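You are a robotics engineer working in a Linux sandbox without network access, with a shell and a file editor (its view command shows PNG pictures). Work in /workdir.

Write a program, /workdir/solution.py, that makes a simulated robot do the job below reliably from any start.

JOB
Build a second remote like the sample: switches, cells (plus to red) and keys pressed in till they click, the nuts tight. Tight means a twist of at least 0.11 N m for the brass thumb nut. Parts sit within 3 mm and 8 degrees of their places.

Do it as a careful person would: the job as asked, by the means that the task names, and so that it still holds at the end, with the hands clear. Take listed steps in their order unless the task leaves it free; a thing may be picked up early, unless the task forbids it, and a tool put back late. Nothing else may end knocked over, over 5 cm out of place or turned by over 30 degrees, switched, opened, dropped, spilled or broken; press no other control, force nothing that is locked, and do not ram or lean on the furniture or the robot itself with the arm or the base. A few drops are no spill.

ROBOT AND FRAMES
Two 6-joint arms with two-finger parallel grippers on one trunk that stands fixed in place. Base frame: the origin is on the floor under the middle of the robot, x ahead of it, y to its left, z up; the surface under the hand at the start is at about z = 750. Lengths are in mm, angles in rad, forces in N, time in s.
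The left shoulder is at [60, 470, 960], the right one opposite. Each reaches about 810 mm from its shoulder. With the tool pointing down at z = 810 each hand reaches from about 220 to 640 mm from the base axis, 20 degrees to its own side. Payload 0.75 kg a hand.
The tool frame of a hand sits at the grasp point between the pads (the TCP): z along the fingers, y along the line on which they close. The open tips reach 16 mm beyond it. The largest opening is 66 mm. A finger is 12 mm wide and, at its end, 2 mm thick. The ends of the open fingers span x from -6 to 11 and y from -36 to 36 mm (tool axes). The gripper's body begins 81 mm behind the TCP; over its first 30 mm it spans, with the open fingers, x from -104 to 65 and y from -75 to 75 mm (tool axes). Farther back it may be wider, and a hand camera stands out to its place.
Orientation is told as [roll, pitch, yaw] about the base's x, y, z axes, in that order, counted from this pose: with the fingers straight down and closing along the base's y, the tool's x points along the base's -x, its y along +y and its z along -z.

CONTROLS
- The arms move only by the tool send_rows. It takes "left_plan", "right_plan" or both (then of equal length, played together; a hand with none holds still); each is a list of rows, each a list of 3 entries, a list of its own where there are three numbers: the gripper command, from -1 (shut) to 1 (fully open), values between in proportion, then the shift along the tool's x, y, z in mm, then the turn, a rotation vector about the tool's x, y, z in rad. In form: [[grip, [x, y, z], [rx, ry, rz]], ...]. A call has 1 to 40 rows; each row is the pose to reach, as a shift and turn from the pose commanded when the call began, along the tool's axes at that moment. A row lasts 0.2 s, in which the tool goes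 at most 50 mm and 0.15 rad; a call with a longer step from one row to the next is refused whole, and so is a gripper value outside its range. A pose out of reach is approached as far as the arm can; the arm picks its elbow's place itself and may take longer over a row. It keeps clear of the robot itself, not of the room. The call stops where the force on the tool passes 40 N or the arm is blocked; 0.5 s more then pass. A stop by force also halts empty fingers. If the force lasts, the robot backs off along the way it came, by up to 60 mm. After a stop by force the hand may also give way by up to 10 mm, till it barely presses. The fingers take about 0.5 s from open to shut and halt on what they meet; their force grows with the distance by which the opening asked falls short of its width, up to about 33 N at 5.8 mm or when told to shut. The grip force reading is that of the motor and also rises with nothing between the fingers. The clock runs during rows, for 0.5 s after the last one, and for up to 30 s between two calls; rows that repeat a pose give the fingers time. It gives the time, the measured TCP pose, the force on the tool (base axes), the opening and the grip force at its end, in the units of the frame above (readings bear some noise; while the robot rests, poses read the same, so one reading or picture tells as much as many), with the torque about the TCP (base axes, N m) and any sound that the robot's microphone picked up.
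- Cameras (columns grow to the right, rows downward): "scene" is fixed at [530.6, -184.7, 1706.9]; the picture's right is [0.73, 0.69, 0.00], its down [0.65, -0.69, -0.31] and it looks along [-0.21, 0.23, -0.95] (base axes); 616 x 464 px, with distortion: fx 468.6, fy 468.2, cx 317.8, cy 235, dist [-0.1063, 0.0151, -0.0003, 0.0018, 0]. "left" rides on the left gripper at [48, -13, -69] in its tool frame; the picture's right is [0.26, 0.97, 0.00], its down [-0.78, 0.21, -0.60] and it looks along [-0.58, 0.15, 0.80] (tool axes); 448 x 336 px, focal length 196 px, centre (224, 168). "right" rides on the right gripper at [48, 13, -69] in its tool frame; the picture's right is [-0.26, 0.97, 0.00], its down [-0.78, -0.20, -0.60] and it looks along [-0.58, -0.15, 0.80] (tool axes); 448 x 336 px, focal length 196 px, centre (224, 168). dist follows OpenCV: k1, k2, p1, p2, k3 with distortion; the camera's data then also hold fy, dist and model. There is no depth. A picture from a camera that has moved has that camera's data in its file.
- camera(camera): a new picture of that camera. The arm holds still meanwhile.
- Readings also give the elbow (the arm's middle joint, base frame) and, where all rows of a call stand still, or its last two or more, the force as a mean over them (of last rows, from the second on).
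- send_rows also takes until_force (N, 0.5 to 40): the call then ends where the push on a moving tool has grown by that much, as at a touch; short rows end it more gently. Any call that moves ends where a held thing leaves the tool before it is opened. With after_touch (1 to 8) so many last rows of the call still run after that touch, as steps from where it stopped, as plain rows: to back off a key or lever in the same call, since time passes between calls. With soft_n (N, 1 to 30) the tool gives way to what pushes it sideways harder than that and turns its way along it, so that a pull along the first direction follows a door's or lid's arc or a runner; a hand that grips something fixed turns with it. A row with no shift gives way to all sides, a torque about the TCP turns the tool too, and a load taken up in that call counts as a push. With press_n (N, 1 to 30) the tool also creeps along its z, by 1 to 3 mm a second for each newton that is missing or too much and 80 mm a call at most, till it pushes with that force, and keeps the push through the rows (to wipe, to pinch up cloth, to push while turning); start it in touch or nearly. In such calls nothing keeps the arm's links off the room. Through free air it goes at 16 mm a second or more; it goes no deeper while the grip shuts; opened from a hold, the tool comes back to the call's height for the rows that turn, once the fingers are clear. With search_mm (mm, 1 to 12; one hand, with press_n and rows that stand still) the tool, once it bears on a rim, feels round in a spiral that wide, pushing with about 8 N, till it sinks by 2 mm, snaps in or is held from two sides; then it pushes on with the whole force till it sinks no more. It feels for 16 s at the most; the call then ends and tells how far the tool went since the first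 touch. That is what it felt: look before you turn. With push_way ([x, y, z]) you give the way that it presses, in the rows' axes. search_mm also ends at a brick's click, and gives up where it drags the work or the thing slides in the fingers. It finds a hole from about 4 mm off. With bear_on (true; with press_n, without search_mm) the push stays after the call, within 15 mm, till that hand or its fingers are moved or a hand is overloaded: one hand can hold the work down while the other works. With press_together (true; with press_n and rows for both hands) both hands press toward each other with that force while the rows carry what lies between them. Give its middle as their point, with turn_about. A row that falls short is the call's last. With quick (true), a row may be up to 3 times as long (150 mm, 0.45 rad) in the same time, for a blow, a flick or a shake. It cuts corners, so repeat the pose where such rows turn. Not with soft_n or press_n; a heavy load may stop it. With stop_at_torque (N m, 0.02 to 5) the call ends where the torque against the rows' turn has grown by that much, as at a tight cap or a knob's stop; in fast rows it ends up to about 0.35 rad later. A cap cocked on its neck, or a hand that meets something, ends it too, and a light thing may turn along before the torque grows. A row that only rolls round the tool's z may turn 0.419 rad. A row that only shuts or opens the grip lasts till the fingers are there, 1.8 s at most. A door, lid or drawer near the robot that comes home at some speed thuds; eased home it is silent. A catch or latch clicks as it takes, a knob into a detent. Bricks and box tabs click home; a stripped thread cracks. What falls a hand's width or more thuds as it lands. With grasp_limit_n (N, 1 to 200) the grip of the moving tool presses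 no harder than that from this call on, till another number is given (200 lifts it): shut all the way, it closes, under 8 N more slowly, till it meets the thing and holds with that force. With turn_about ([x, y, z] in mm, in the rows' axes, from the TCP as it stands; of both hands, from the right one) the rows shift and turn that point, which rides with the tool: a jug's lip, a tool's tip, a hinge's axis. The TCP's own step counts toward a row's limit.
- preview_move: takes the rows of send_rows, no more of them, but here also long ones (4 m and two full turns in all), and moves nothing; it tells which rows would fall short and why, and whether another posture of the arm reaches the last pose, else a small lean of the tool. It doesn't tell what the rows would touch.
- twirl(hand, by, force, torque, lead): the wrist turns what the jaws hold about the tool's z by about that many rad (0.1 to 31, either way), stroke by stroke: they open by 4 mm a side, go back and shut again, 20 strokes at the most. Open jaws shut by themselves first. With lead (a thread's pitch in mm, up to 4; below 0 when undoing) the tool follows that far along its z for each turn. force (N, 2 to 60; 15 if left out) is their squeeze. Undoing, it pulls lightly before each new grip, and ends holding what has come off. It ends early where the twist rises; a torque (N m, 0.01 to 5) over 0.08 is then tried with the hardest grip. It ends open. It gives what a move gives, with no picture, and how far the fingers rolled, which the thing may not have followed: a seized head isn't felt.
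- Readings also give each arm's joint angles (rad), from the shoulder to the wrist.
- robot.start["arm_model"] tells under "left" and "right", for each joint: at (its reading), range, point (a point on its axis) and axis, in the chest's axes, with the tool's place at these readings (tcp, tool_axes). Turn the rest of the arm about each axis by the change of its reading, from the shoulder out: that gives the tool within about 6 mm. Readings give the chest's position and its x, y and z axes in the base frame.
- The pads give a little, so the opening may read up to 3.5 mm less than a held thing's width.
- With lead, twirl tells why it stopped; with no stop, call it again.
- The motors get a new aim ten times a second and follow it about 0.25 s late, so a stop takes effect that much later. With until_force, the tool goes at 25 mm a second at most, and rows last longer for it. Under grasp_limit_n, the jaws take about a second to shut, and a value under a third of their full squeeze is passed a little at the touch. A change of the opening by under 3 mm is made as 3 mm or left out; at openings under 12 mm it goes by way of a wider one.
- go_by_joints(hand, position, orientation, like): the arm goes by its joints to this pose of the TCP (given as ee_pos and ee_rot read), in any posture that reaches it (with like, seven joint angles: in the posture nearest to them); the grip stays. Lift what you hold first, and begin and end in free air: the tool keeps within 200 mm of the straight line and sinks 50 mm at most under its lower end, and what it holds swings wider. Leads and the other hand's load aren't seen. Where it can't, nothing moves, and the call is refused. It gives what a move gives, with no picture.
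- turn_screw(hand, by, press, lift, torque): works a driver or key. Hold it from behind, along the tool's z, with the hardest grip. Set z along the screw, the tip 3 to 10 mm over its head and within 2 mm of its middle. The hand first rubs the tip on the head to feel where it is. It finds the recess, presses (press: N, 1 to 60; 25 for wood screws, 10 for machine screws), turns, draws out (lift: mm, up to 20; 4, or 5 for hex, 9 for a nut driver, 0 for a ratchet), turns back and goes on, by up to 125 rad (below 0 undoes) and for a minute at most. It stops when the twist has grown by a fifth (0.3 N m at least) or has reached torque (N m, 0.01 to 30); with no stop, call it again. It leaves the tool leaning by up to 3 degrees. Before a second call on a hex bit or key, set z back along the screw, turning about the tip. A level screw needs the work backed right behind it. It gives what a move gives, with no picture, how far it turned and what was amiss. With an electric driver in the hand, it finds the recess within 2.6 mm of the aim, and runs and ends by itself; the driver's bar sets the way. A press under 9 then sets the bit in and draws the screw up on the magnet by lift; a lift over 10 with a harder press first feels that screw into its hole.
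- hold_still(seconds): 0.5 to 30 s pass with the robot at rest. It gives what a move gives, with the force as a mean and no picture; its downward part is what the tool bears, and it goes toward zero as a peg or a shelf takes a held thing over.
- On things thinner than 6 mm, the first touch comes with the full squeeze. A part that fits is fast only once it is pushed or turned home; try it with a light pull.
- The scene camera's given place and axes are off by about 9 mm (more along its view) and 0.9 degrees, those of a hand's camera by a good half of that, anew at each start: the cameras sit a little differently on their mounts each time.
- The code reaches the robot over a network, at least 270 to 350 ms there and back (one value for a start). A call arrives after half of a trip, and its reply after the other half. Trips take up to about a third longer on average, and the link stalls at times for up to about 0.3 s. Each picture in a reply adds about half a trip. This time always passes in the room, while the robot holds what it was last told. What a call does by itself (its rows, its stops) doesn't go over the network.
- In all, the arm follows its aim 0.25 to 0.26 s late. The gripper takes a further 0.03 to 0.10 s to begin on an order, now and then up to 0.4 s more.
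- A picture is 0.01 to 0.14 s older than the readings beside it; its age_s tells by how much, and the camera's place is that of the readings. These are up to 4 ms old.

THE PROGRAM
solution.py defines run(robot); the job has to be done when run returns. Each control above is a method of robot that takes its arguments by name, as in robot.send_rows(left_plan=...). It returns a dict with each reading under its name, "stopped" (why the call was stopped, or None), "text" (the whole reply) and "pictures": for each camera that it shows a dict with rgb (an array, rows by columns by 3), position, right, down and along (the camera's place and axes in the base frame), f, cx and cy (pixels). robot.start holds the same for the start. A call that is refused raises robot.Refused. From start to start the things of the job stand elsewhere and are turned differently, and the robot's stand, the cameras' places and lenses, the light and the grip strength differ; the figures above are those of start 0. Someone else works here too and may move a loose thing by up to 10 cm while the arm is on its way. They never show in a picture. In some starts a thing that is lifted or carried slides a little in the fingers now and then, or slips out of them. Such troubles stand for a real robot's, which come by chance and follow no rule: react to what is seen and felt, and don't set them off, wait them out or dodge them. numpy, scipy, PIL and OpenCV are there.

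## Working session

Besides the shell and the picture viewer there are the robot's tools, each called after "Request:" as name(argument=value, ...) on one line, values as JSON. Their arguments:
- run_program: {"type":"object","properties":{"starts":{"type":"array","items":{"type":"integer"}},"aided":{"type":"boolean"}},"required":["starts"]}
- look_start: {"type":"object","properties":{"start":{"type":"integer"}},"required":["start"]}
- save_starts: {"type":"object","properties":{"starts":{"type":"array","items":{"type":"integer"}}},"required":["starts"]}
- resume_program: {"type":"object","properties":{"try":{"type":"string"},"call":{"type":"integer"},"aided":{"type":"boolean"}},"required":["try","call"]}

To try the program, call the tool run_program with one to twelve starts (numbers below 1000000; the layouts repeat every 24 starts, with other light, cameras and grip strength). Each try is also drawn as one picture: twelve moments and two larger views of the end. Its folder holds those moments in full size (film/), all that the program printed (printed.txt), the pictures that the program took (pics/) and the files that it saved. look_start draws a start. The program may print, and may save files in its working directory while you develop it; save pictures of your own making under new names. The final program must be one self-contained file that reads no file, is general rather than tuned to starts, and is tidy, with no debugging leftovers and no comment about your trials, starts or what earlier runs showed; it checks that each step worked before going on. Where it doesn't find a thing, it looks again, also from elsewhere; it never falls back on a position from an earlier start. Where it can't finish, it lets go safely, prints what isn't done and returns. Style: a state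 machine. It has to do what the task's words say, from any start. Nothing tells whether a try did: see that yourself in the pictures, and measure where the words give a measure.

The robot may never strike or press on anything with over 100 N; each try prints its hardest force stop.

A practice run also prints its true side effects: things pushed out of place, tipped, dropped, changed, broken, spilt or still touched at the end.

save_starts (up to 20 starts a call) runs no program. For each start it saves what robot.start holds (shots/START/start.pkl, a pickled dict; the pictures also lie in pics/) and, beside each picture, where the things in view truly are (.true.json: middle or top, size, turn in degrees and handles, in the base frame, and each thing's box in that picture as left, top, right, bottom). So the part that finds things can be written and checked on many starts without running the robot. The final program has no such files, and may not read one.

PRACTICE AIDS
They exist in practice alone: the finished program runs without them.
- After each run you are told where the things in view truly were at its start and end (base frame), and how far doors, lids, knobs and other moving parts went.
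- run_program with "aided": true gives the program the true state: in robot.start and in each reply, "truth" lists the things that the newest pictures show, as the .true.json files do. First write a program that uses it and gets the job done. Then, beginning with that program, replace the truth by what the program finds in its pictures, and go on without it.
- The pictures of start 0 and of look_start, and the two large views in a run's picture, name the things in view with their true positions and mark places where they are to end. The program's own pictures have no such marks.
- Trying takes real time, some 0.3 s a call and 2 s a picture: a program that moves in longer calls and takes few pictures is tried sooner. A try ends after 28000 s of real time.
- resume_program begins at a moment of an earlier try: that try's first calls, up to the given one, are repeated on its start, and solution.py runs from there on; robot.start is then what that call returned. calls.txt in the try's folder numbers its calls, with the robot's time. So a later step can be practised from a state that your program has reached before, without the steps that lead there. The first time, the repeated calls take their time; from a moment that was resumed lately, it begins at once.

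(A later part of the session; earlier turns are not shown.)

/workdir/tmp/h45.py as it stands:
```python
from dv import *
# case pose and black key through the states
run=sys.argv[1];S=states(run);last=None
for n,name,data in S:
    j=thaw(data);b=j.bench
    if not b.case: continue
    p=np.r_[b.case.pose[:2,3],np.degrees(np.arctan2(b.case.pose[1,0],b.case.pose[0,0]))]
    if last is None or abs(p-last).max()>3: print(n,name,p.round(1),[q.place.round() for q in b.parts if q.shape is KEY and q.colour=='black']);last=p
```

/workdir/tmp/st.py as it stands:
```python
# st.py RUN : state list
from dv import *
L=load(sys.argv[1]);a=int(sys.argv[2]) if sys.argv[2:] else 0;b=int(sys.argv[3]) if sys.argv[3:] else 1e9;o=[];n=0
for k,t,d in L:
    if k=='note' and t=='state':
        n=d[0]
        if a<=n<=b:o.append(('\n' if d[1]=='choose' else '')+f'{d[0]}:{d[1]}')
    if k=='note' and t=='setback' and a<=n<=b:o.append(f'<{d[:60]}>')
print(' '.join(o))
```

```bash
cd /workdir && cat src/60_hand.py src/70_plan.py
```

```text
# ---------------------------------------------------------------------------- room to move

HAND_BODY = np.vstack([box(np.linspace(-104, 65, 9), np.linspace(-75, 75, 8), [-81]), box((36, 60), (-20, 0, 20), [-62]),
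                       box((-25, 0, 28), (-55, -30, 30, 55), [-48])])
FINGER_POINTS = np.array([(-1.2 - .35 * back + share * (12 + .53 * back), side * (.1 * back + outer * (2.2 + .31 * back)),
                           16 - back) for side in (-1, 1) for back in (0, 4, 9, 15, 22, 30, 40, 52)
                          for share in (0, .33, .67, 1) for outer in (0, 1)])
FINGER_SPREAD = np.repeat([-Y / 2, Y / 2], len(FINGER_POINTS) // 2, 0)
CLUTTER = 35.                                   # the height allowed for whatever lies well off the board
# The robot keeps these balls of the hand (middle, radius) off its stand and off the arm's foot.
HAND_BALLS = np.array([(-99, 0, -114, 41), (2, 41, -84, 55), (2, -41, -84, 55), (64, 0, -79, 24), (2, 36, -44, 51),
                       (2, -36, -44, 51), (2, 36, 2, 33), (2, -36, 2, 33), (0, 0, -165, 60)], float)
STAND_EDGE, STAND_TOP, FOOT_RADIUS = 166., 830., 84.


class Relief:
    """The height of the table and of all that stands on it, in cells of 1 mm."""
    CORNER = np.array([-330, -640])

    def __init__(self, pieces, clearings=()):
        x, y = np.ogrid[self.CORNER[0]:-self.CORNER[0], self.CORNER[1]:-self.CORNER[1]]
        cluttered = np.uint8((x > BOARD[0] + 55) | (np.abs(y) > BOARD[1] + 55) & (x > -BOARD[0] - 55))
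        for place in clearings:
            cv2.circle(cluttered, np.int32(place[:2] - self.CORNER)[::-1], 55, 0, -1)
        self.height = np.where(cluttered, np.float32(CLUTTER), np.float32(TABLE))
        self.height[(np.abs(x) < BOARD[0] - 1) & (np.abs(y) < BOARD[1] - 1)] = 0
        for corners in sorted(pieces, key=lambda corners: corners[:, 2].max()):
            hull = cv2.convexHull(np.int32(8 * (corners[:, :2] - self.CORNER))[:, ::-1].copy())
            cv2.fillConvexPoly(self.height, hull, float(corners[:, 2].max()), shift=3)
        self.widened = {}

    def under(self, points):
        return points[..., 2] - self.gaps(points, 0)

    def gaps(self, points, margin):
        """How high the points are over everything within a margin of them."""
        if margin not in self.widened:
            disc = cv2.getStructuringElement(cv2.MORPH_ELLIPSE, (2 * margin + 1, 2 * margin + 1))
            self.widened[margin] = cv2.dilate(self.height, disc)
        cells = np.clip(np.rint(points[..., :2]).astype(int) - self.CORNER, 0, -2 * self.CORNER - 1)
        return points[..., 2] - self.widened[margin][cells[..., 0], cells[..., 1]]

    def room(self, tools, opening, margin=1):
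        """By how much the hand could sink from these poses before it is too near to something."""
        fingers = FINGER_POINTS + np.multiply.outer(opening, FINGER_SPREAD)
        return np.minimum(self.gaps(carry(tools, fingers), margin).min(-1) - 1,
                          self.gaps(carry(tools, HAND_BODY), 11 + margin).min(-1) - 7)


# ---------------------------------------------------------------------------- a hand with its camera

def tool_axes(yaw, lean):
    """Pointing down, with the camera's side raised by the lean and the whole turned by the yaw."""
    return spin(np.multiply.outer(yaw, Z)) @ spin(np.multiply.outer(lean, Y)) @ POINT_DOWN


class Hand(Arm):
    """An arm that knows from its camera's pictures where it is on the board."""
    LEVEL_VIEW = .64                            # the lean at which the camera looks straight down
    PARKED = np.array([0, -.1, 1.55, 0, 1.7, 0])

    def leeway(self, tools):
        """How much nearer the hand may come to the robot's stand and to its own arm's foot."""
        x, y, z = np.moveaxis(carry(self.calibration.board @ tools, HAND_BALLS[:, :3]), -1, 0)
        stand = np.hypot(np.maximum(x - STAND_EDGE, 0), np.maximum(z - STAND_TOP, 0))
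        foot = np.hypot(x - shoulder(self.side)[0], y - shoulder(self.side)[1]) - FOOT_RADIUS
        return (np.minimum(stand, foot) - HAND_BALLS[:, 3]).min(-1)

    def strain(self, tools):
        """A cost for coming near the joints' limits or the robot; infinite if out of reach."""
        joints = self.calibration.rough_joints(tools)
        spares = np.minimum(joints - JOINT_LOW, JOINT_HIGH - joints)
        spare = np.minimum(spares.min(-1), self.leeway(tools) / 60)
        stretched = np.maximum(1.5 - 15 * np.minimum(spares[..., 1], spares[..., 2] / 1.5), 0)
        return np.where(spare > 0, np.maximum(.8 - 4 * spare, 0) + stretched + .02 * np.abs(joints[..., 5]), np.inf)

    def reaches(self, tools):
        return np.isfinite(self.strain(tools))

    def upright(self, place, roll):
        """The tool pose that points straight down at a place, with the wrist at this angle."""
        joints = self.calibration.joints(frame(place, tool_axes(-.8 * self.side, 0)))
        return self.calibration.tool(np.r_[joints[:5], self.side * roll])

    def stretch(self, places):
        """How far these places are from the shoulder."""
        return np.linalg.norm(places - carry(inverse(self.calibration.board), [shoulder(self.side)])[0], axis=-1)

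    def elbow_bend(self, places):
        """The elbow's angle with the tool pointing straight down at these places."""
        return self.calibration.rough_joints(frame(places, POINT_DOWN))[..., 2] + self.calibration.state[6]

    def travel(self, goal, relief, grip=None, headroom=18.):
        """Goes to a pose by turning the joints evenly, rising over what is in the way."""
        start = self.tool
        tools = np.array([self.calibration.tool(joints)
                          for joints in np.linspace(self.joints, self.calibration.joints(goal), 40)])
        room = relief.room(tools, max(self.grip, grip or 0), 10)
        if len(self.load):
            room = np.minimum(room, relief.gaps(carry(tools, self.load), 10).min(-1))
        level = (tools[:, 2, 3] + headroom - room)[room < headroom].max(initial=-np.inf)
        tools[:, 2, 3] = np.maximum(tools[:, 2, 3], level)
        tools[1:-1, :3, 3] += np.outer(np.maximum(10 - self.leeway(tools[1:-1]), 0), [1.3, 0, .7])
        steps = np.array([step_between(*pair) for pair in zip(tools, tools[1:])])
        progress = np.cumsum(np.maximum(np.linalg.norm(steps[:, :3], axis=1) / 40,
                                        np.linalg.norm(steps[:, 3:], axis=1) / .12))
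        path = [self.calibration.joints(tool) for tool in tools[1:][np.diff(np.ceil(progress), append=1e9) > 0]]
        if level > start[2, 3] + 2:
            rise = self.line(start, tools[0], 25)
            path = rise + rise[-1:] + path
        if level > goal[2, 3] + 2:
            path += path[-1:] + self.line(tools[-1], goal, 20)
        self.follow(path, grip)

    def snap(self):
        reply = self.robot.camera(camera=self.name)
        self.heard += str(reply.get("heard", ""))
        return reply["pictures"][self.name], self.joints, self.grip if not len(self.load) else self.opening

    def blinkered(self, picture, pose, opening):
        """A view in which what the fingers hide is marked."""
        view = View(picture, self.mount)
        for piece, side in itertools.product(FINGER, (-1, 1)):
            view.cover(on_finger(piece, side, opening))
        view.pose = pose
        return view

    def place(self, shot, case=None):
        """Turns a picture into a view with a true pose, and learns from it about the arm and the case."""
        picture, joints, opening = shot
        tool, doubt = self.calibration.expect(joints)
        view = self.blinkered(picture, tool @ self.mount, opening)
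        free = view.free.copy()
        if len(self.load):
            view.cover(carry(tool, self.load), 6)
        balance(view)
        fit = place_camera(view, self.mount, tool, doubt, case)
        if case and case.lies_under(tool[:3, 3], 5):
            pushed = place_camera(view, self.mount, tool, doubt, case, 7.)
            denied = label_share([view], level_stepped(case.pose, pushed[0][6:]), 200) < .25
            fit = pushed if pushed[2][1] > 1.4 * fit[2][1] + 15 and not denied else fit
        step, covariance, (view.board_marks, view.case_marks) = fit
        view.pose = stepped(tool, step[:6]) @ self.mount
        if case and label_share([view], level_stepped(case.pose, step[6:]), 200) < .25:
            case.lost = True
            return self.place(shot)
        if view.board_marks + view.case_marks >= 40:
            self.calibration.learn(step[:6], covariance[:6, :6])
        if view.case_marks >= 25:
            case.pose, case.doubt = level_stepped(case.pose, step[6:]), covariance[6:, 6:]
            case.unsettle(.6)
        view.pose, view.free = self.calibration.tool(joints) @ self.mount, free
        balance(view)
        return view

    def look(self, case=None):
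        return self.place(self.snap(), case)

    def camera_at(self, places, axes):
        """The tool poses that put the camera at these places."""
        return frame(places - axes @ self.mount[:3, 3], axes)

    def effort(self, tools):
        """A measure of how far the joints have to turn to these poses; infinite if out of reach."""
        turns = np.abs(self.calibration.rough_joints(tools) - self.joints) * [2, 2, 2, 1, 1, .6]
        return np.where(self.reaches(tools), turns.max(-1), np.inf)

    def sees(self, tools, points):
        """For each tool pose, which of the points the camera shows clear of the open fingers."""
        view = self.blinkered(self.robot.start["pictures"][self.name], np.eye(4), WIDEST)
        view.free = cv2.erode(view.free, np.ones((25, 25)), borderValue=0)
        return view.shows(view.project(carry(inverse(tools @ self.mount), points)))

    def vantage(self, place, relief, taken=(), distance=125., axis=np.zeros(3)):
        """A pose that shows a place from near by, from another side than the views taken and along an axis."""
        axes = tool_axes(*box(np.arange(-3, 3.1, .25), (-.75, -.5, -.25, 0, .25), [0]).T[:2])
        ways = axes @ self.mount[:3, :3] @ unit(np.array([0, -.42, 1]))
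        tools = self.camera_at(place - distance * ways, axes)
        tools = shifted(tools, np.maximum(12 - relief.room(tools, WIDEST, 10), 0)[:, None] * -ways / -ways[:, 2:])
        apart = [np.linalg.norm(ways - unit(place - view.position), axis=1) for view in taken]
        cost = (.4 * self.effort(tools) - 3 * np.min([np.full(len(ways), .7)] + apart, 0)
                + np.linalg.norm((tools @ self.mount)[:, :3, 3] - place, axis=1) / 50
                + 4 * np.maximum(ways[:, 2] + .75, 0) - 5 * np.minimum(np.abs(ways @ axis), .7))
        if not np.isfinite(cost.min()):
            raise Setback(f"the {self.name} hand cannot get a view of the place")
        return tools[cost.argmin()]

    def calibrate(self, board, relief):
        """Finds the camera's place on the hand and the hand's place over its own end of the board."""
        self.calibration, shots = Calibration(self.side, board), []
        for along, opening in ((345, 66), (290, 50), (220, 36), (160, 66), (110, 24)):
            leans = np.tile(self.LEVEL_VIEW - np.arange(4) * .1, 2)
            yaws = np.repeat([0, np.pi], 4) - .21 * self.side
            tools = self.camera_at(np.c_[-50 * np.cos(yaws), np.full(8, along * self.side), np.full(8, 205)],
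                                   tool_axes(yaws, leans))
            effort = self.effort(tools) - 20 * leans
            if np.isfinite(effort.min()):
                self.travel(tools[effort.argmin()], relief, opening, 40)
                shots.append(self.snap())
        self.mount = fit_mount(self.mount, [(View(picture, self.mount), opening) for picture, _, opening in shots])
        self.lock_on(board, shots)

    def lock_on(self, board, shots):
        """Fits the shots to the board from many first guesses, since one line of its grid looks like the next."""
        trials = []
        for shift in sorted(box(np.arange(-60, 61, 20), np.arange(-40, 41, 20), [0]), key=np.linalg.norm):
            self.calibration = Calibration(self.side, board + np.r_[shift, 0])
            first = self.place(shots[0])
            if all(np.linalg.norm(first.position - position) > 5 for _, position, _ in trials):
                marks = [first.board_marks] + [self.place(shot).board_marks for shot in shots[1:]]
                trials.append((marks, first.position, self.calibration))
        marks, _, self.calibration = max(trials, key=lambda trial: sum(trial[0]))
        if np.median(marks) < 80:
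            raise Setback(f"the {self.name} camera does not show the board's grid")

    def park(self, relief):
        """Draws back to its own side, out of the other arm's way."""
        self.travel(self.calibration.tool(self.PARKED), relief, headroom=40)


def survey_plan(hands, spots, wanted, height, chance):
    """For each hand, tool poses from which every spot is seen that many times."""
    low, high = spots.min(0) - 20, spots.max(0) + 20
    places = np.c_[chance.uniform(low[:2], high[:2], (2500, 2)), np.full(2500, height)]
    axes = tool_axes(chance.uniform(-np.pi, np.pi, 2500), chance.uniform(-.1, .6, 2500))
    options = [(hand, tools[hand.reaches(tools)]) for hand in hands for tools in [hand.camera_at(places, axes)]]
    owners = np.concatenate([[hand.name] * len(tools) for hand, tools in options])
    tools = np.concatenate([tools for _, tools in options])
    cameras = np.concatenate([(tools @ hand.mount)[:, :3, 3] for hand, tools in options])
    seen = np.concatenate([hand.sees(tools, spots) for hand, tools in options])
    seen &= np.linalg.norm(cameras[:, None] - spots, axis=-1) < 1.28 * height
    need, chosen = np.full(len(spots), float(wanted)), []
    while (gain := seen @ np.maximum(need, 0) ** 2).max() > .012 * len(spots):
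        chosen.append(gain.argmax())
        need -= seen[chosen[-1]]
        seen[np.linalg.norm(cameras - cameras[chosen[-1]], axis=1) < 30] = False
    return {hand: tools[chosen][owners[chosen] == hand.name] for hand in hands}


# ---------------------------------------------------------------------------- planning grips

class Grips:
    """The ways to hold a shape: tool poses in its frame, in families that go round a closing axis.

    Each way is (closing axis, width, middle of the faces, their half sizes, cost), and each depth is
    (how far the tips go beyond that middle, as a share of the half size, cost). The likes are the
    turns that leave the shape looking the same.
    """
    ANGLES = np.arange(72) * np.pi / 36

    def __init__(self, axis, order, ways, depths=((.2, 0.), (-.15, .15), (-.45, .6)), play=9.):
        self.play = play                        # how much wider than the part the fingers open, given room
        self.likes = frame(axes=spin(np.outer(np.arange(order) * 2 * np.pi / order, axis)))
        tools, widths, costs = [], [], []
        for (closing, width, middle, half, cost), (depth, extra) in itertools.product(ways, depths):
            first = np.roll(np.abs(closing), 1)
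            along = np.outer(np.cos(self.ANGLES), first) + np.outer(np.sin(self.ANGLES), np.cross(closing, first))
            axes = np.stack([np.cross(closing, along), np.tile(closing, (72, 1)), along], -1)
            tips = middle + depth * along / np.abs(along / half).max(1, keepdims=True)
            tools.append(frame(tips - axes @ TIP, axes))
            widths += [width] * 72
            costs += [cost + extra] * 72
        self.tools, self.widths, self.costs = np.concatenate(tools), np.array(widths, float), np.array(costs)

    def rate(self, hands, relief, poses, play, margin, lean_cost):
        """For each hand, pose and grip: its cost, and the like in which it is cheapest."""
        turned = poses[:, None] @ self.likes
        down = -turned[:, :, 2, :3] @ self.tools[:, :3, 2].T
        level = np.abs(turned[:, :, 2, :3] @ self.tools[:, :3, 1].T)
        pose, like, grip = np.nonzero((down > .62) & (level < .75))
        costs = np.full((len(hands),) + down.shape, np.inf, np.float32)
        for first in range(0, len(pose), 4000):
            index = pose[first:first + 4000], like[first:first + 4000], grip[first:first + 4000]
            tools = turned[index[:2]] @ self.tools[index[2]]
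            room = relief.room(tools, np.minimum(self.widths[index[2]] + play, WIDEST), margin)
            cost = np.where(room > 0, lean_cost * (1 - down[index]) + level[index], np.inf)
            for number, hand in enumerate(hands):
                costs[(number,) + index] = cost + hand.strain(tools)
        return costs.min(2), costs.argmin(2)


GRIPS = {
    SWITCH: Grips(Z, 2, [(Y, 10, (0, 0, 0), (14, 5, 8), 0.), (X, 28, (0, 0, 0), (14, 5, 8), .25)]
                  + [(side * Z, 16, (9.5, 0, 0), (3, 5, 8), 2.5) for side in (-1, 1)]),
    KEY: Grips(Z, 2, [(Y, 16, (0, 0, 1), (25, 8, 4.5), 0.), (X, 50, (0, 0, 2.5), (25, 8, 6), .25)]
               + [(side * Z, 15, (0, 0, -1.2), (5, 5, 8), 1.5) for side in (-1, 1)]),
    NUT: Grips(Z, 24, [(Y, 19.5, (0, 0, 2.5), (6, 10, 4.5), 0.)]
               + [(side * Z, 14, (0, 0, 0), (5, 5, 7), 2.5) for side in (-1, 1)]),
    CELL: Grips(X, 12, [(Y, 14, (0, 0, 0), (6, 7, 7), 0.)], ((.4, 0.), (.25, .3)), 5.),
    PLATE: Grips(Z, 1, [(side * Y, 56, (x, 0, -1.5), (6, 28, 5), abs(x) / 70)
                        for side in (-1, 1) for x in (-75, -52, -16, 0, 16, 52, 75)], ((.2, 0.), (-.3, .3))),
}
POST_GRIPS = Grips(Z, 24, [(Y, 12, (0, 0, 0), (6, 6, 4), 0.)])
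TIGHT_PLAY = 4.5
STEEPEST_FIT = .89                              # the cosine of the tool's greatest lean at a seat


def rest_poses(shape, relief):
    """Poses at free spots of the board in which a part may be put down, to be taken anew."""
    spots = box(np.arange(-80, 81, 10), np.arange(-390, 391, 10), [0])
    offsets, radius = (box([0], (-64, -22, 22, 64), [0]), 32) if shape is PLATE else ([0 * X], int(shape.radius))
    free = [(relief.gaps(spots[:, None] + offsets, radius + margin) > -.5).all(1) for margin in (6, 14, 24)]
    liking = np.where(free[0], np.sum(free, 0) - np.abs(spots[:, :2]) @ [.002, .001], 0)
    chosen = []
    while liking.max() > 0 and len(chosen) < 12:
        chosen.append(spots[liking.argmax()])
        liking[np.linalg.norm(spots - chosen[-1], axis=1) < 55] = 0
    turns = spin(np.arange(16)[:, None] * np.pi / 8 * Z)
    axes = {NUT: turns[:1], PLATE: turns[4:5], CELL: turns}.get(shape, turns[:8])
    if shape in (SWITCH, KEY, NUT):
        axes = np.concatenate([axes, turns @ shape.rests[1]])
    return dropped(shape, frame(np.reshape(chosen, (-1, 1, 3)), axes).reshape(-1, 4, 4))


class Plan:
    """The next move of a part: which hand takes it how, and in which pose it lets go of it.

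    The seat is the number of the seat that this move reaches, or None if the part is put down on the way.
    """

    def __init__(self, hand, grip, width, play, goal, seat):
        self.hand, self.grip, self.width, self.play = hand, grip, width, play
        self.goal, self.seat = goal, seat


def plan_move(shape, pose, seats, hands, relief):
    """The first move of the cheapest way to bring a part to one of the seats, or None if there is no way."""
    grips = GRIPS[shape]
    wide, wide_like = grips.rate(hands, relief, pose[None], grips.play, 2, 2.)
    tight, tight_like = grips.rate(hands, relief, pose[None], TIGHT_PLAY, 1, 2.)
    taking = np.minimum(wide, tight + .8)[:, 0] + grips.costs
    fitting, seat_like = grips.rate(hands, relief, seats, TIGHT_PLAY, 0, 12.)
    fitting[..., np.abs(grips.tools[:, 2, 2]) < STEEPEST_FIT] = np.inf
    onward = seating = fitting.min(1)
    if (taking + seating).min() > 1.6 and len(rests := rest_poses(shape, relief)):
        resting, rest_like = grips.rate(hands, relief, rests, grips.play, 3, 2.)
        families = resting.reshape(len(hands), len(rests), -1, 72)
        drops = np.arange(-4, 5) if shape in (SWITCH, KEY, NUT) else np.zeros(1, int)
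        putting = np.array([np.roll(families, -drop, -1).reshape(resting.shape) + .04 * drop ** 2 for drop in drops])
        for _ in range(3):
            worth = (resting + grips.costs + onward[:, None]).min((0, 2))
            staging = putting.min(0) + worth[:, None] + 1.2
            onward = np.minimum(seating, staging.min(1))
    total = taking + onward
    if not np.isfinite(total.min()):
        return None
    hand, grip = np.unravel_index(total.argmin(), total.shape)
    is_wide = wide[hand, 0, grip] <= tight[hand, 0, grip] + .8
    held = grips.likes[(wide_like if is_wide else tight_like)[hand, 0, grip]] @ grips.tools[grip]
    seat = fitting[hand, :, grip].argmin() if onward[hand, grip] == seating[hand, grip] else None
    if seat is not None:
        goal = seats[seat] @ grips.likes[seat_like[hand, seat, grip]] @ grips.tools[grip] @ inverse(held)
    else:
        rest = staging[hand, :, grip].argmin()
        near = grip - grip % 72 + (grip + drops[putting[:, hand, rest, grip].argmin()]) % 72
        goal = dropped(shape, rests[rest] @ grips.likes[rest_like[hand, rest, near]] @ grips.tools[near] @ inverse(held))
    return Plan(hands[hand], held, grips.widths[grip], grips.play if is_wide else TIGHT_PLAY, goal, seat)


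def plan_rest(shape, held, hand, opening, relief):
    """The pose in which to put down a part that lies like this in the hand, or None if there is no room."""
    poses = (rest_poses(shape, relief)[:, None] @ GRIPS[shape].likes).reshape(-1, 4, 4)
    tools = poses @ inverse(held)
    poses, tools = poses[tools[:, 2, 2] < -.6], tools[tools[:, 2, 2] < -.6]
    cost = (hand.strain(tools) + 2 * tools[:, 2, 2] + .3 * np.minimum(hand.effort(tools), 9)
            + np.maximum(-relief.room(tools, opening, 3), 0))
    return poses[cost.argmin()] if np.isfinite(cost.min(initial=np.inf)) else None


def plan_drag(grips, handles, case, goal, hands, relief):
    """How to draw the case to a goal by one of its handles: the hand, its pose on the case and the grip's width."""
    costs, likes = grips.rate(hands, relief, case @ handles, grips.play, 1, 6.)
    held = handles[:, None] @ grips.likes[likes] @ grips.tools
    costs = costs + grips.costs + [hand.strain(goal @ tools) for hand, tools in zip(hands, held)]
    if not np.isfinite(costs.min()):
        raise Setback("no hand can draw the case along")
    hand, handle, grip = np.unravel_index(costs.argmin(), costs.shape)
    return hands[hand], held[hand, handle, grip], grips.widths[grip]


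def squeezed(found, planned):
    """How a part lies in the fingers once they have shut: centred on them and square to them."""
    held = frame(found[:3, 3], spin(spin_of(found[:3, :3] @ planned[:3, :3].T)[1] * Y) @ planned[:3, :3])
    held[1, 3] = planned[1, 3]
    return held


def nearest_like(shape, pose):
    likes = GRIPS[shape].likes
    return likes[(likes[:, :3, :3] * pose[:3, :3]).sum((1, 2)).argmax()]
```

View /workdir/runs/028_start298/film.png

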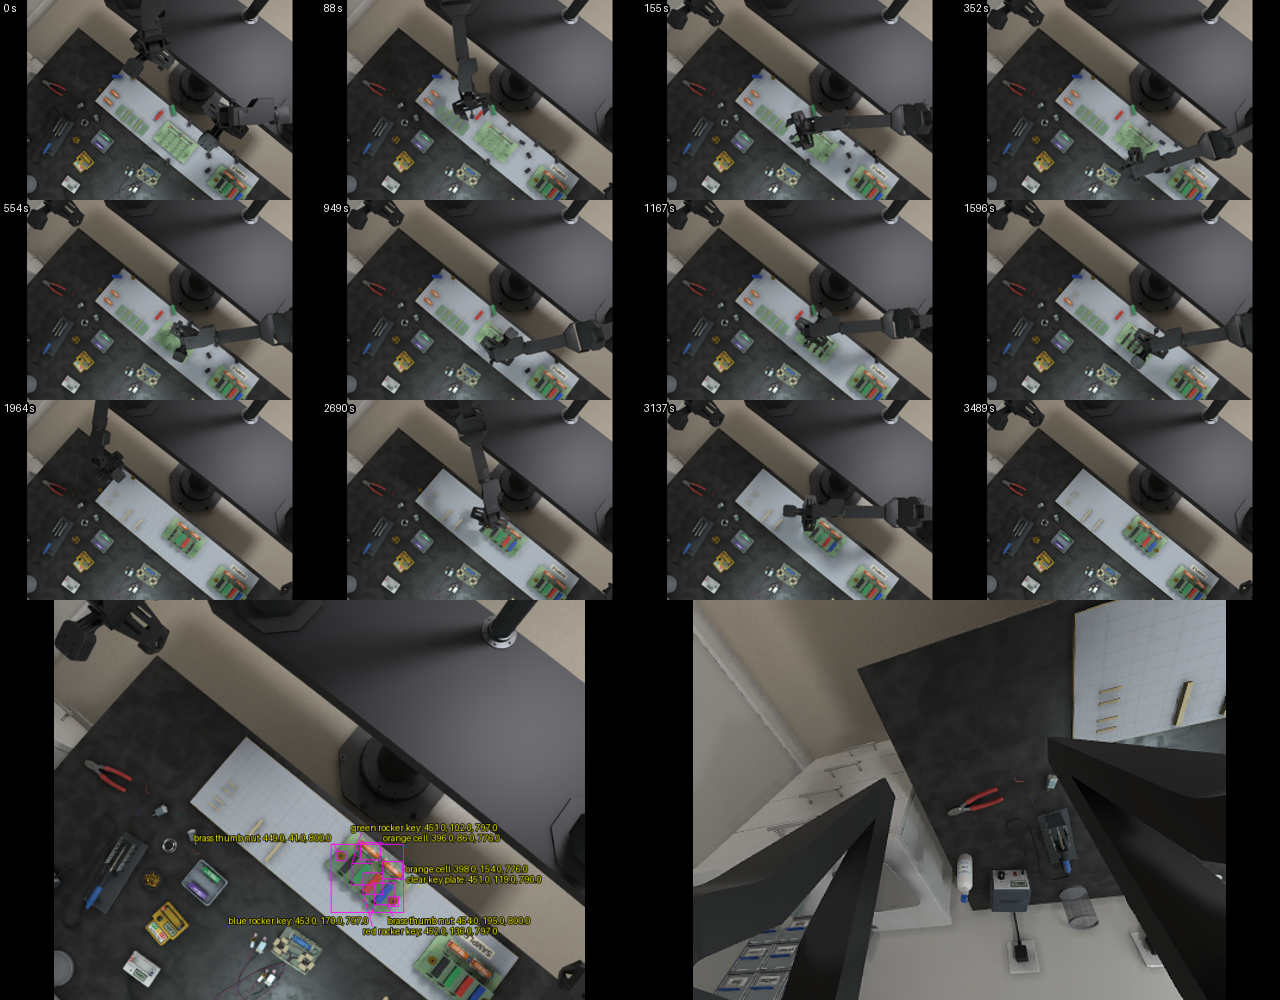

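```bash
cd /workdir/tmp && python3 h45.py 028_start298 | awk 'NR%4==1' | head -90; cd ..; python3 tmp/st.py 028_start298 | tail -12
```

```text
80 choose [9.2 0.3 0. ] [array([128., -39.,  -1.])]
714 release [10.8  8.7  1.8] [array([128., -38.,  -2.])]
803 choose [-28.4  19.1   1.3] [array([128., -38.,  -2.])]
1488 inspect [-38.2  20.1  -0.8] [array([-21., -33.,  38.])]
886:choose 887:inspect 891:take 898:put_down 906:inspect 910:take 920:bring 923:aim 926:insert 928:press 930:release 933:confirm 933:record 
933:choose 933:make_room <make_room: no hand can take and fit the black key> 933:recover 935:survey 
952:choose 952:inspect 
960:choose 960:inspect <inspect: the black key is not where it was> 968:recover 970:survey 
991:choose 992:inspect 
1000:choose 1000:inspect 1008:take 1019:put_down 1026:inspect 1034:take <take: the fingers do not get down round the part> 1050:recover 1052:survey 
1067:choose 1067:inspect 
1075:choose 1075:inspect 1083:take <take: the fingers do not get down round the part> 1099:recover 1101:survey 
1118:choose 1118:inspect 1126:take 1135:put_down 1142:inspect 1148:take 1156:put_down 1163:inspect 1167:take 1174:bring 1176:aim 1181:insert 1183:press 1184:release 1187:confirm 1187:record 
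1187:choose 1188:inspect 1192:take 1198:bring 1201:aim 1204:insert 1206:release 1209:grip_nut 1218:turn_nut 1224:swing_back 1228:grip_nut 1233:turn_nut 1239:swing_back 1243:grip_nut 1247:turn_nut 1253:swing_back 1257:grip_nut 1263:turn_nut 1287:swing_back 1291:grip_nut 1295:turn_nut 1347:swing_back 1351:grip_nut 1356:turn_nut 1408:swing_back 1412:grip_nut 1418:turn_nut 1459:tighten 1470:record 
1470:choose 1471:inspect 1475:take 1481:put_down 1488:inspect 1492:take 1499:bring 1501:aim 1506:insert 1508:release 1511:grip_nut 1518:turn_nut 1524:swing_back 1528:grip_nut 1532:turn_nut 1538:swing_back 1542:grip_nut 1546:turn_nut 1552:swing_back 1556:grip_nut 1561:turn_nut 1567:swing_back 1571:grip_nut 1577:turn_nut 1622:swing_back 1626:grip_nut 1630:turn_nut 1682:swing_back 1686:grip_nut 1690:turn_nut 1730:tighten 1737:record 
1737:choose 1737:check_case 1739:finish 1740:report
```

```bash
cd /workdir && cat src/75_bench.py
```

```text
# ---------------------------------------------------------------------------- what stands on the bench

def place_at(x, y, z, turn=0.):
    return frame([x, y, z], spin(turn * Z))


SWITCH_SEATS = [place_at(x, y, CASE_FLOOR + 8) for y in SOCKET_Y for x in SOCKET_X]
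CELL_SEATS = [place_at(HOLDER_X, y + .9, CASE_FLOOR + 7.6, -np.pi / 2) for y in HOLDER_Y]
PLATE_SEAT = place_at(PLATE_X, 0, POST_TOP + 2.5, np.pi / 2)
KEY_SEATS = [place_at(PLATE_X, y, POST_TOP + 9) for y in SOCKET_Y]
NUT_SEATS = [place_at(PLATE_X, y, POST_TOP + 12.3) for y in POST_Y]
POSTS = np.array([place_at(PLATE_X, y, POST_TOP - 7) for y in POST_Y])
CASE_PIECES = ([box((-55, 55), (-92, 92), [CASE_FLOOR])] + CASE_WALLS
               + [box((x - 16, x + 16), (y - 7, y + 7), [SOCKET_RIM]) for x in SOCKET_X for y in SOCKET_Y]
               + [corners * [1.8, 1, 1] - [.8 * HOLDER_X, 0, 0] for corners, _ in CASE_LABELS]
               + [drum(radius, 0, top) + [PLATE_X, y, 0] for y in POST_Y for radius, top in ((6.5, POST_TOP), (4, STUD_TOP))])
SAMPLE_PIECES = [box((-57, 57), (-94, 94), [26]), box((-14, 46), (-90, 90), [50])]
# What a part lies on or between at first, in its own frame.
RESTS = {PLATE: [box((x - 5, x + 5), (-35, 35), [-2.5]) for x in (-33, 33)],
         CELL: [box((-16, 16), (y - 2, y + 2), [-3.1]) for y in (-9.2, 9.2)]}
SURE = .65                                      # the likeness above which a find is no mere shadow
BENCH_SPOTS = box(np.linspace(-135, 140, 12), np.linspace(-445, 420, 36), [0])


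class Part:
    def __init__(self, shape, colour, pose):
        self.shape, self.colour, self.pose = shape, colour, pose
        self.layer = LAYERS[colour]
        self.seat = None                        # its pose in the case, once it is fitted
        self.setbacks = self.misses = 0
        self.doubt = 0.                         # above 0 while it may be a mere shadow
        self.polarity = 0.                      # for a cell: how clearly its plus end is known to lie toward +x

    @property
    def place(self):
        return self.pose[:3, 3]

    @property
    def corners(self):
        return carry(self.pose, self.shape.corners)

    @property
    def at_brink(self):
        """Whether it lies off the board toward the table's edge, and is still worth a try."""
        return self.place[0] < -BOARD[0] and not self.doubt and self.setbacks < 2

    def orient(self, views):
        """Turns a cell's pose the right way round; its ends can be told apart only off the case."""
        pose = levelled(self.pose, self.pose[:3, 0])
        evidence = self.polarity + plus_evidence(views, pose) * (pose[2, 3] < CASE_FLOOR)
        self.pose, self.polarity = levelled(pose, np.copysign(1, evidence) * pose[:3, 0]), min(abs(evidence), 1.5)

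    def covers(self, place):
        return (np.abs(carry(inverse(self.pose), [place])[0]) < self.shape.corners.max(0) + 2).all()

    def likeness(self, views):
        return mean_likeness(self.shape, self.layer, views, self.pose[None])[0]


def spots_round(place):
    """The spots to which a part may have rolled or been moved."""
    spots = np.r_[place[:2], 0] + box(*[np.arange(-125, 126, 25)] * 2, [0])
    return spots[(np.linalg.norm(spots[:, :2] - place[:2], axis=1) < 130) & (spots[:, 0] > BENCH_SPOTS[:, 0].min())]


def plain_background(view, case):
    """The pixels in which the clear plate lies before the board or before a switch, not before the case."""
    plain = ~hull_mask(view.project(carry(case, CASE_BASE * 1.03)), view.free.shape)
    for seat in SWITCH_SEATS:
        plain |= hull_mask(view.project(carry(case @ seat, box((-13, 13), (-4, 4), (0, 7.5)))), view.free.shape)
    return plain


class Mosaic:
    """The bench from straight above, pieced together from views; it keeps track of what is accounted for."""
    CELL, LOW, HIGH = 2., np.array([-150, -560]), np.array([220, 560])

    def __init__(self, views, ground):
        cells = np.moveaxis(np.mgrid[self.LOW[0]:self.HIGH[0]:self.CELL, self.LOW[1]:self.HIGH[1]:self.CELL], 0, -1)
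        self.points = np.dstack([cells, blurred(np.float32(ground(np.dstack([cells, cells[..., 0]]))), 4) + 6])
        at_end = np.abs(np.abs(cells[..., 1]) - BOARD[1]) < 14
        stack = []
        for view in views:
            pixels = view.project(self.points)
            seen = view.shows(pixels) & (np.linalg.norm(self.points - view.position, axis=-1) < 290)
            seen = cv2.erode(np.uint8(seen), np.ones((5, 5))) > 0
            across, along = np.abs(np.gradient(blurred(view.sample(view.layer("shade"), pixels), .5)))
            edges = np.minimum(np.where(at_end, across * (np.abs(cells[..., 0]) < BOARD[0] - 10), along), .16) * seen
            spots = cv2.dilate(np.clip(np.maximum(view.layer("rivet"), view.layer("button")), 0, 1), np.ones((11, 11)))
            detail = blurred(np.float32(edges), 2.6) / .07 + view.sample(spots, pixels)
            layers = np.dstack([view.sample(view.rgb / view.white, pixels), detail])
            stack.append(np.float16(np.where(seen[..., None], layers, 99)))
            view.layers.clear()
        stack = np.sort(stack, 0)
        count = (stack[..., :1] < 99).sum(0, keepdims=True)
        middle = sum(np.take_along_axis(stack, index // 2, 0)[0] for index in (np.maximum(count - 1, 0), count)) / 2
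        self.seen = count[0, ..., 0] > 0
        self.colours, self.detail = np.float32(middle[..., :3]), np.float32(middle[..., 3])
        self.open = np.uint8(self.seen)

    def close(self, corners, margin):
        """Takes the ground under a convex piece for accounted for."""
        hull = cv2.convexHull(np.int32((corners[:, :2] - self.LOW) / self.CELL + .5)[:, ::-1].copy())
        cv2.fillConvexPoly(self.open, hull, 0)
        cv2.polylines(self.open, [hull], True, 0, int(2 * margin / self.CELL + 1))

    def mask(self, colour):
        return np.float32(is_colour(self.colours, colour) & (self.open > 0))

    def oblong(self, half):
        """The pose of the best pale green oblong of this size, or None."""
        pattern = oblong_pattern(np.array(half), self.CELL)
        size = int(np.hypot(*pattern.shape)) | 1
        evidence = self.mask("pale green") + .6 * sum(self.mask(colour) for colour in KEY_COLOURS[:3] + ("orange",))
        best = .3 * pattern[pattern > 0].sum(), None
        for turn in range(0, 180, 2):
            warp = cv2.getRotationMatrix2D((np.array(pattern.shape[::-1]) - 1) / 2, turn, 1)
            warp[:, 2] += (size - np.array(pattern.shape[::-1])) / 2
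            turned = cv2.warpAffine(pattern, warp, (size, size))
            _, score, _, (column, row) = cv2.minMaxLoc(cv2.filter2D(evidence, -1, turned, borderType=cv2.BORDER_CONSTANT))
            if score > best[0]:
                best = score, place_at(*self.points[row, column, :2], 0, np.radians(turn))
        return best[1]

    def blob(self, colour, handicap):
        """The middle of the best patch of this colour, or None."""
        evidence = self.mask(colour)
        if colour == "black":
            evidence *= np.minimum(self.detail + terrain(self.points) / -TABLE * .5, 1.5) / 1.2
        _, height, _, (column, row) = cv2.minMaxLoc(blurred(evidence, 3) * self.open * (1 - handicap))
        return self.points[row, column] if height > .3 else None


def fit_case(views, pose):
    """Fits a case to the views, either way round; None if its labels do not show."""
    fits = []
    for turn in (0, np.pi):
        fitted = pose @ place_at(0, 0, 0, turn)
        for margin in (6, 4, 2, 2):
            rows = np.vstack([case_marks(view, fitted, [CASE_BASE], fitted[:3, 3], margin) for view in views])[:, 6:]
            step, _ = robust_solve(rows[:, :3], rows[:, 3], rows[:, 4], np.diag([25, 25, .01]), np.zeros(3), (3, 2, 1))
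            fitted = level_stepped(fitted, step)
        fits.append(fitted)
    return next((Case(pose) for pose in fits if label_share(views, pose) > .6), None)


def key_order(views, case):
    """The colours of the keys on a case, and how well they show."""
    tops = [carry(case.pose @ seat, box(np.arange(-18, 19, 4), (-3, 0, 3), [6])) for seat in KEY_SEATS]
    shares = [{colour: colour_share(views_of(views, top.mean(0), 10) or views, top, colour) for colour in KEY_COLOURS}
              for top in tops]
    return max(((order, np.mean([share[colour] for share, colour in zip(shares, order)]))
                for order in itertools.permutations(KEY_COLOURS)), key=lambda fit: fit[1])


class Bench:
    """What is known of the case, the sample and the parts."""

    def __init__(self):
        self.case = self.sample = self.order = None
        self.parts, self.clutter = [], []
        self.haunts = []                        # where parts that are missing were last seen
        self.leniency = 0.                      # how much less of a likeness will do, while a part stays missing

    def lose(self, part):
        if part in self.parts:
            self.parts.remove(part)
            self.haunts += [] if part.doubt else [part.place]

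    def knows(self, find, but=None):
        """Whether a find lies where a known part does."""
        return any(part.covers(find.place) or find.covers(part.place) for part in self.parts if part is not but)

    def remoteness(self, points):
        """A handicap for what lies well off the board, among things that are no part of the job."""
        off_board = (np.abs(points[..., :2] - [10, 0]) - BOARD - 30).max(-1)
        off_haunts = [np.maximum(np.linalg.norm((points - haunt)[..., :2], axis=-1) - 100, 7) for haunt in self.haunts]
        return np.clip(np.min([off_board] + off_haunts, 0) / 50, 0, .45)

    def pieces(self):
        """The pieces of the case and of what is fitted to it."""
        fitted = [part for part in self.parts if part.seat is not None]
        for part in fitted:
            part.pose = self.case.pose @ part.seat
        return [carry(self.case.pose, piece) for piece in CASE_PIECES if self.case] + [part.corners for part in fitted]

    def relief(self, without=None):
        if not (self.case and self.sample):
            return Relief([box((-150, 150), (-460, 460), [62])])
        loose = [part for part in self.parts if part.seat is None]
        return Relief(self.pieces() + self.surroundings(without), [part.place for part in loose])

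    def surroundings(self, without=None):
        """The pieces of all that stands round the case."""
        return (self.clutter + [carry(self.sample.pose, piece) for piece in SAMPLE_PIECES]
                + [part.corners for part in self.parts if part.seat is None and part is not without])

    def stands(self):
        """The poses on the board to which the case can be drawn without meeting anything, and how far off they are."""
        shifts = box(np.arange(-48, 49, 4), np.arange(-72, 73, 4), [0])
        base = carry(self.case.pose, box(np.linspace(-55, 55, 12), np.linspace(-92, 92, 20), [0]))
        relief = Relief(self.surroundings())
        blocked = [(np.abs(relief.gaps(base + share * shifts[:, None], 4)) > .5).sum(1) for share in (0, .5, 1)]
        shifts = shifts[np.maximum(blocked[1], blocked[2]) <= blocked[0]]
        return shifted(self.case.pose, shifts), np.linalg.norm(shifts, axis=1)

    def identify(self, shapes, colour, views, place):
        """The part of any of these shapes that best fits the views round a place, and its likeness."""
        finds = []
        for shape in sorted(shapes, key=lambda shape: shape.radius):
            if not finds or finds[-1][1] < .9:
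                finds.append(self.match(shape, colour, views, place, shape.radius * (.7 if colour == "black" else .45)))
        return max(finds, key=lambda find: find[1])

    def match(self, shape, colour, views, place, span):
        """The part of this kind that best fits the views within a span of a place, and its likeness."""
        ground = Relief(self.pieces()).under if self.case.lies_under(place, 5) else terrain
        pose, score = match(shape, LAYERS[colour], views, place, span, ground)
        if shape is PLATE:                      # it goes on the way round that it lies
            pose = pose @ frame(axes=spin(np.pi * Z * (pose[:3, 0] @ self.case.pose[:3, 1] < 0)))
            pose = pose @ frame(axes=spin(np.pi * X * (pose[2, 2] < 0)))
        return Part(shape, colour, pose), score

    def find_cases(self, views):
        """Finds the case and the sample anew, unless the views agree with where they were."""
        known = [case for case in (self.case, self.sample)
                 if case and not case.lost and not label_share(views, case.pose) < .55]
        mosaic = Mosaic(views, terrain)
        for case in known:
            mosaic.close(carry(case.pose, CASE_BASE), 2)
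        for _ in range(4):
            if len(known) == 2 or (pose := mosaic.oblong(CASE_BASE.max(0)[:2])) is None:
                break
            mosaic.close(carry(pose, CASE_BASE), 2)
            if found := fit_case(views, pose):
                order, share = key_order(views, found)
                if self.case in known or (self.sample not in known and share > .4):
                    self.sample, self.order = found, self.order or order
                else:
                    found.solids = self.case.solids if self.case else found.solids
                    self.case = found
                known.append(found)
        if not (self.case and self.sample) or self.case.lost:
            raise Setback("the case and the sample are not both in sight")

    def take_stock(self, views, kinds, at_work):
        """Finds the case, the sample and the loose parts of these kinds (shape, colour) that the views show."""
        self.find_cases(views)
        mosaic = Mosaic(views, Relief(self.pieces()).under)
        mosaic.close(carry(self.sample.pose, CASE_BASE), 12)
        for part in list(self.parts):
            near = views_of(views, part.place, 15)
            if part.seat is None and part is not at_work and len(near) > 1 and (part.doubt or part.likeness(near) < .3):
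                self.lose(part)
            else:
                mosaic.close(part.corners, 4)
        loose = [(part.shape, part.colour) for part in self.parts if part.seat is None and not part.doubt]
        missing = Counter(kinds) - Counter(loose)
        for colour in sorted({colour for _, colour in missing}, key=lambda colour: (colour == "black", colour)):
            shapes = {shape for shape, of in kinds if of == colour}
            finds = self.candidates(views, mosaic, colour, shapes, sum(missing[shape, colour] for shape in shapes))
            for part, score in sorted(finds, key=lambda find: -find[1]):
                part.doubt = max(SURE - score, 0) * (colour == "black")
                wanted = any(missing[shape, colour] > 0 for shape in (shapes if part.doubt else [part.shape]))
                if wanted and score > .4 - self.leniency and not self.knows(part):
                    missing[part.shape, colour] -= not part.doubt
                    if part.shape is CELL:
                        part.pose = levelled(part.pose, part.pose[:3, 0])
                    self.parts.append(part)
                    self.clutter += [carry(laid_flat(part.shape, part.pose), rest) for rest in RESTS.get(part.shape, [])]
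        if not +missing:
            self.haunts = []

    def candidates(self, views, mosaic, colour, shapes, count):
        """Finds (part, likeness) among the patches of this colour, till so many of them are sure."""
        if colour == "pale green":
            opened = mosaic.open.copy()
            mosaic.close(carry(self.case.pose, CASE_BASE), 2)
            pose, mosaic.open = mosaic.oblong(PLATE.corners.max(0)[:2]), opened
            if pose is not None and (near := views_of(views, pose[:3, 3], 60)):
                yield self.match(PLATE, colour, near, pose[:3, 3], 3)
            return
        handicap = self.remoteness(mosaic.points)
        for _ in range(26):
            if count == 0 or (place := mosaic.blob(colour, handicap)) is None:
                return
            mosaic.close(place + drum(5, 0, 0), 3)
            if near := views_of(views, place, 15):
                part, score = self.identify(shapes, colour, near, place)
                score -= self.remoteness(part.place) + .25 / len(near) ** 2
                if score > SURE - .1 and not self.knows(part):
                    mosaic.close(part.corners, 5)
                    count -= score > SURE
                yield part, score
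```

```bash
cd /workdir/tmp && python3 h45.py 028_start298; cd ..; python3 tmp/st.py 028_start298 500 830; cat tmp/h45.py
```

```text
80 choose [9.2 0.3 0. ] [array([128., -39.,  -1.])]
389 put_down [6.7 3.3 0.3] [array([128., -38.,  -2.])]
643 choose [10.   2.3  1.7] [array([128., -38.,  -2.])]
694 take [10.7 -1.   1.5] [array([128., -38.,  -2.])]
714 release [10.8  8.7  1.8] [array([128., -38.,  -2.])]
755 take [9.9 5.2 0.3] [array([128., -38.,  -2.])]
771 release [ 9.6 16.   0.2] [array([128., -38.,  -2.])]
793 choose [-17.9  39.4   0.6] [array([128., -38.,  -2.])]
803 choose [-28.4  19.1   1.3] [array([128., -38.,  -2.])]
1067 choose [-33.5  18.7   1.4] [array([67., -4.,  8.])]
1118 choose [-37.7  17.5   0.1] [array([56., -2.,  8.])]
1470 record [-34.1  18.9  -3.2] [array([-22., -34.,  38.])]
1488 inspect [-38.2  20.1  -0.8] [array([-21., -33.,  38.])]
1737 record [-42.   20.1  -4.6] [array([-23., -31.,  38.])]
1739 finish [-38.4  18.8  -1.8] [array([-30., -32.,  38.])]
503:take 510:put_down 517:inspect 521:take 528:bring 530:aim 535:insert 537:press 538:release 541:confirm 541:record 
541:choose 541:inspect 545:take 553:put_down 560:inspect 564:take 571:put_down 578:inspect <inspect: the case is not where it was> 580:recover 582:survey 
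643:choose 644:inspect 648:take 656:bring 658:aim 662:insert 664:press 665:release 668:confirm 668:record 
668:choose 670:inspect 675:take 682:put_down 689:inspect 694:take 706:bring 708:aim 710:tilt_in 714:release 717:confirm 717:poke 725:record 
725:choose 726:inspect 733:take 742:put_down 750:inspect 755:take 762:bring 764:aim 766:tilt_in 771:release 774:confirm 774:poke 783:record 
783:choose 783:make_room 
793:choose 793:make_room 
803:choose 804:inspect 810:take 817:bring 819:aim 825:insert 827:release 830:confirm 830:check_plate
from dv import *
# case pose and black key through the states
run=sys.argv[1];S=states(run);last=None
for n,name,data in S:
    j=thaw(data);b=j.bench
    if not b.case: continue
    p=np.r_[b.case.pose[:2,3],np.degrees(np.arctan2(b.case.pose[1,0],b.case.pose[0,0]))]
    if last is None or abs(p-last).max()>3: print(n,name,p.round(1),[q.place.round() for q in b.parts if q.shape is KEY and q.colour=='black']);last=p
```

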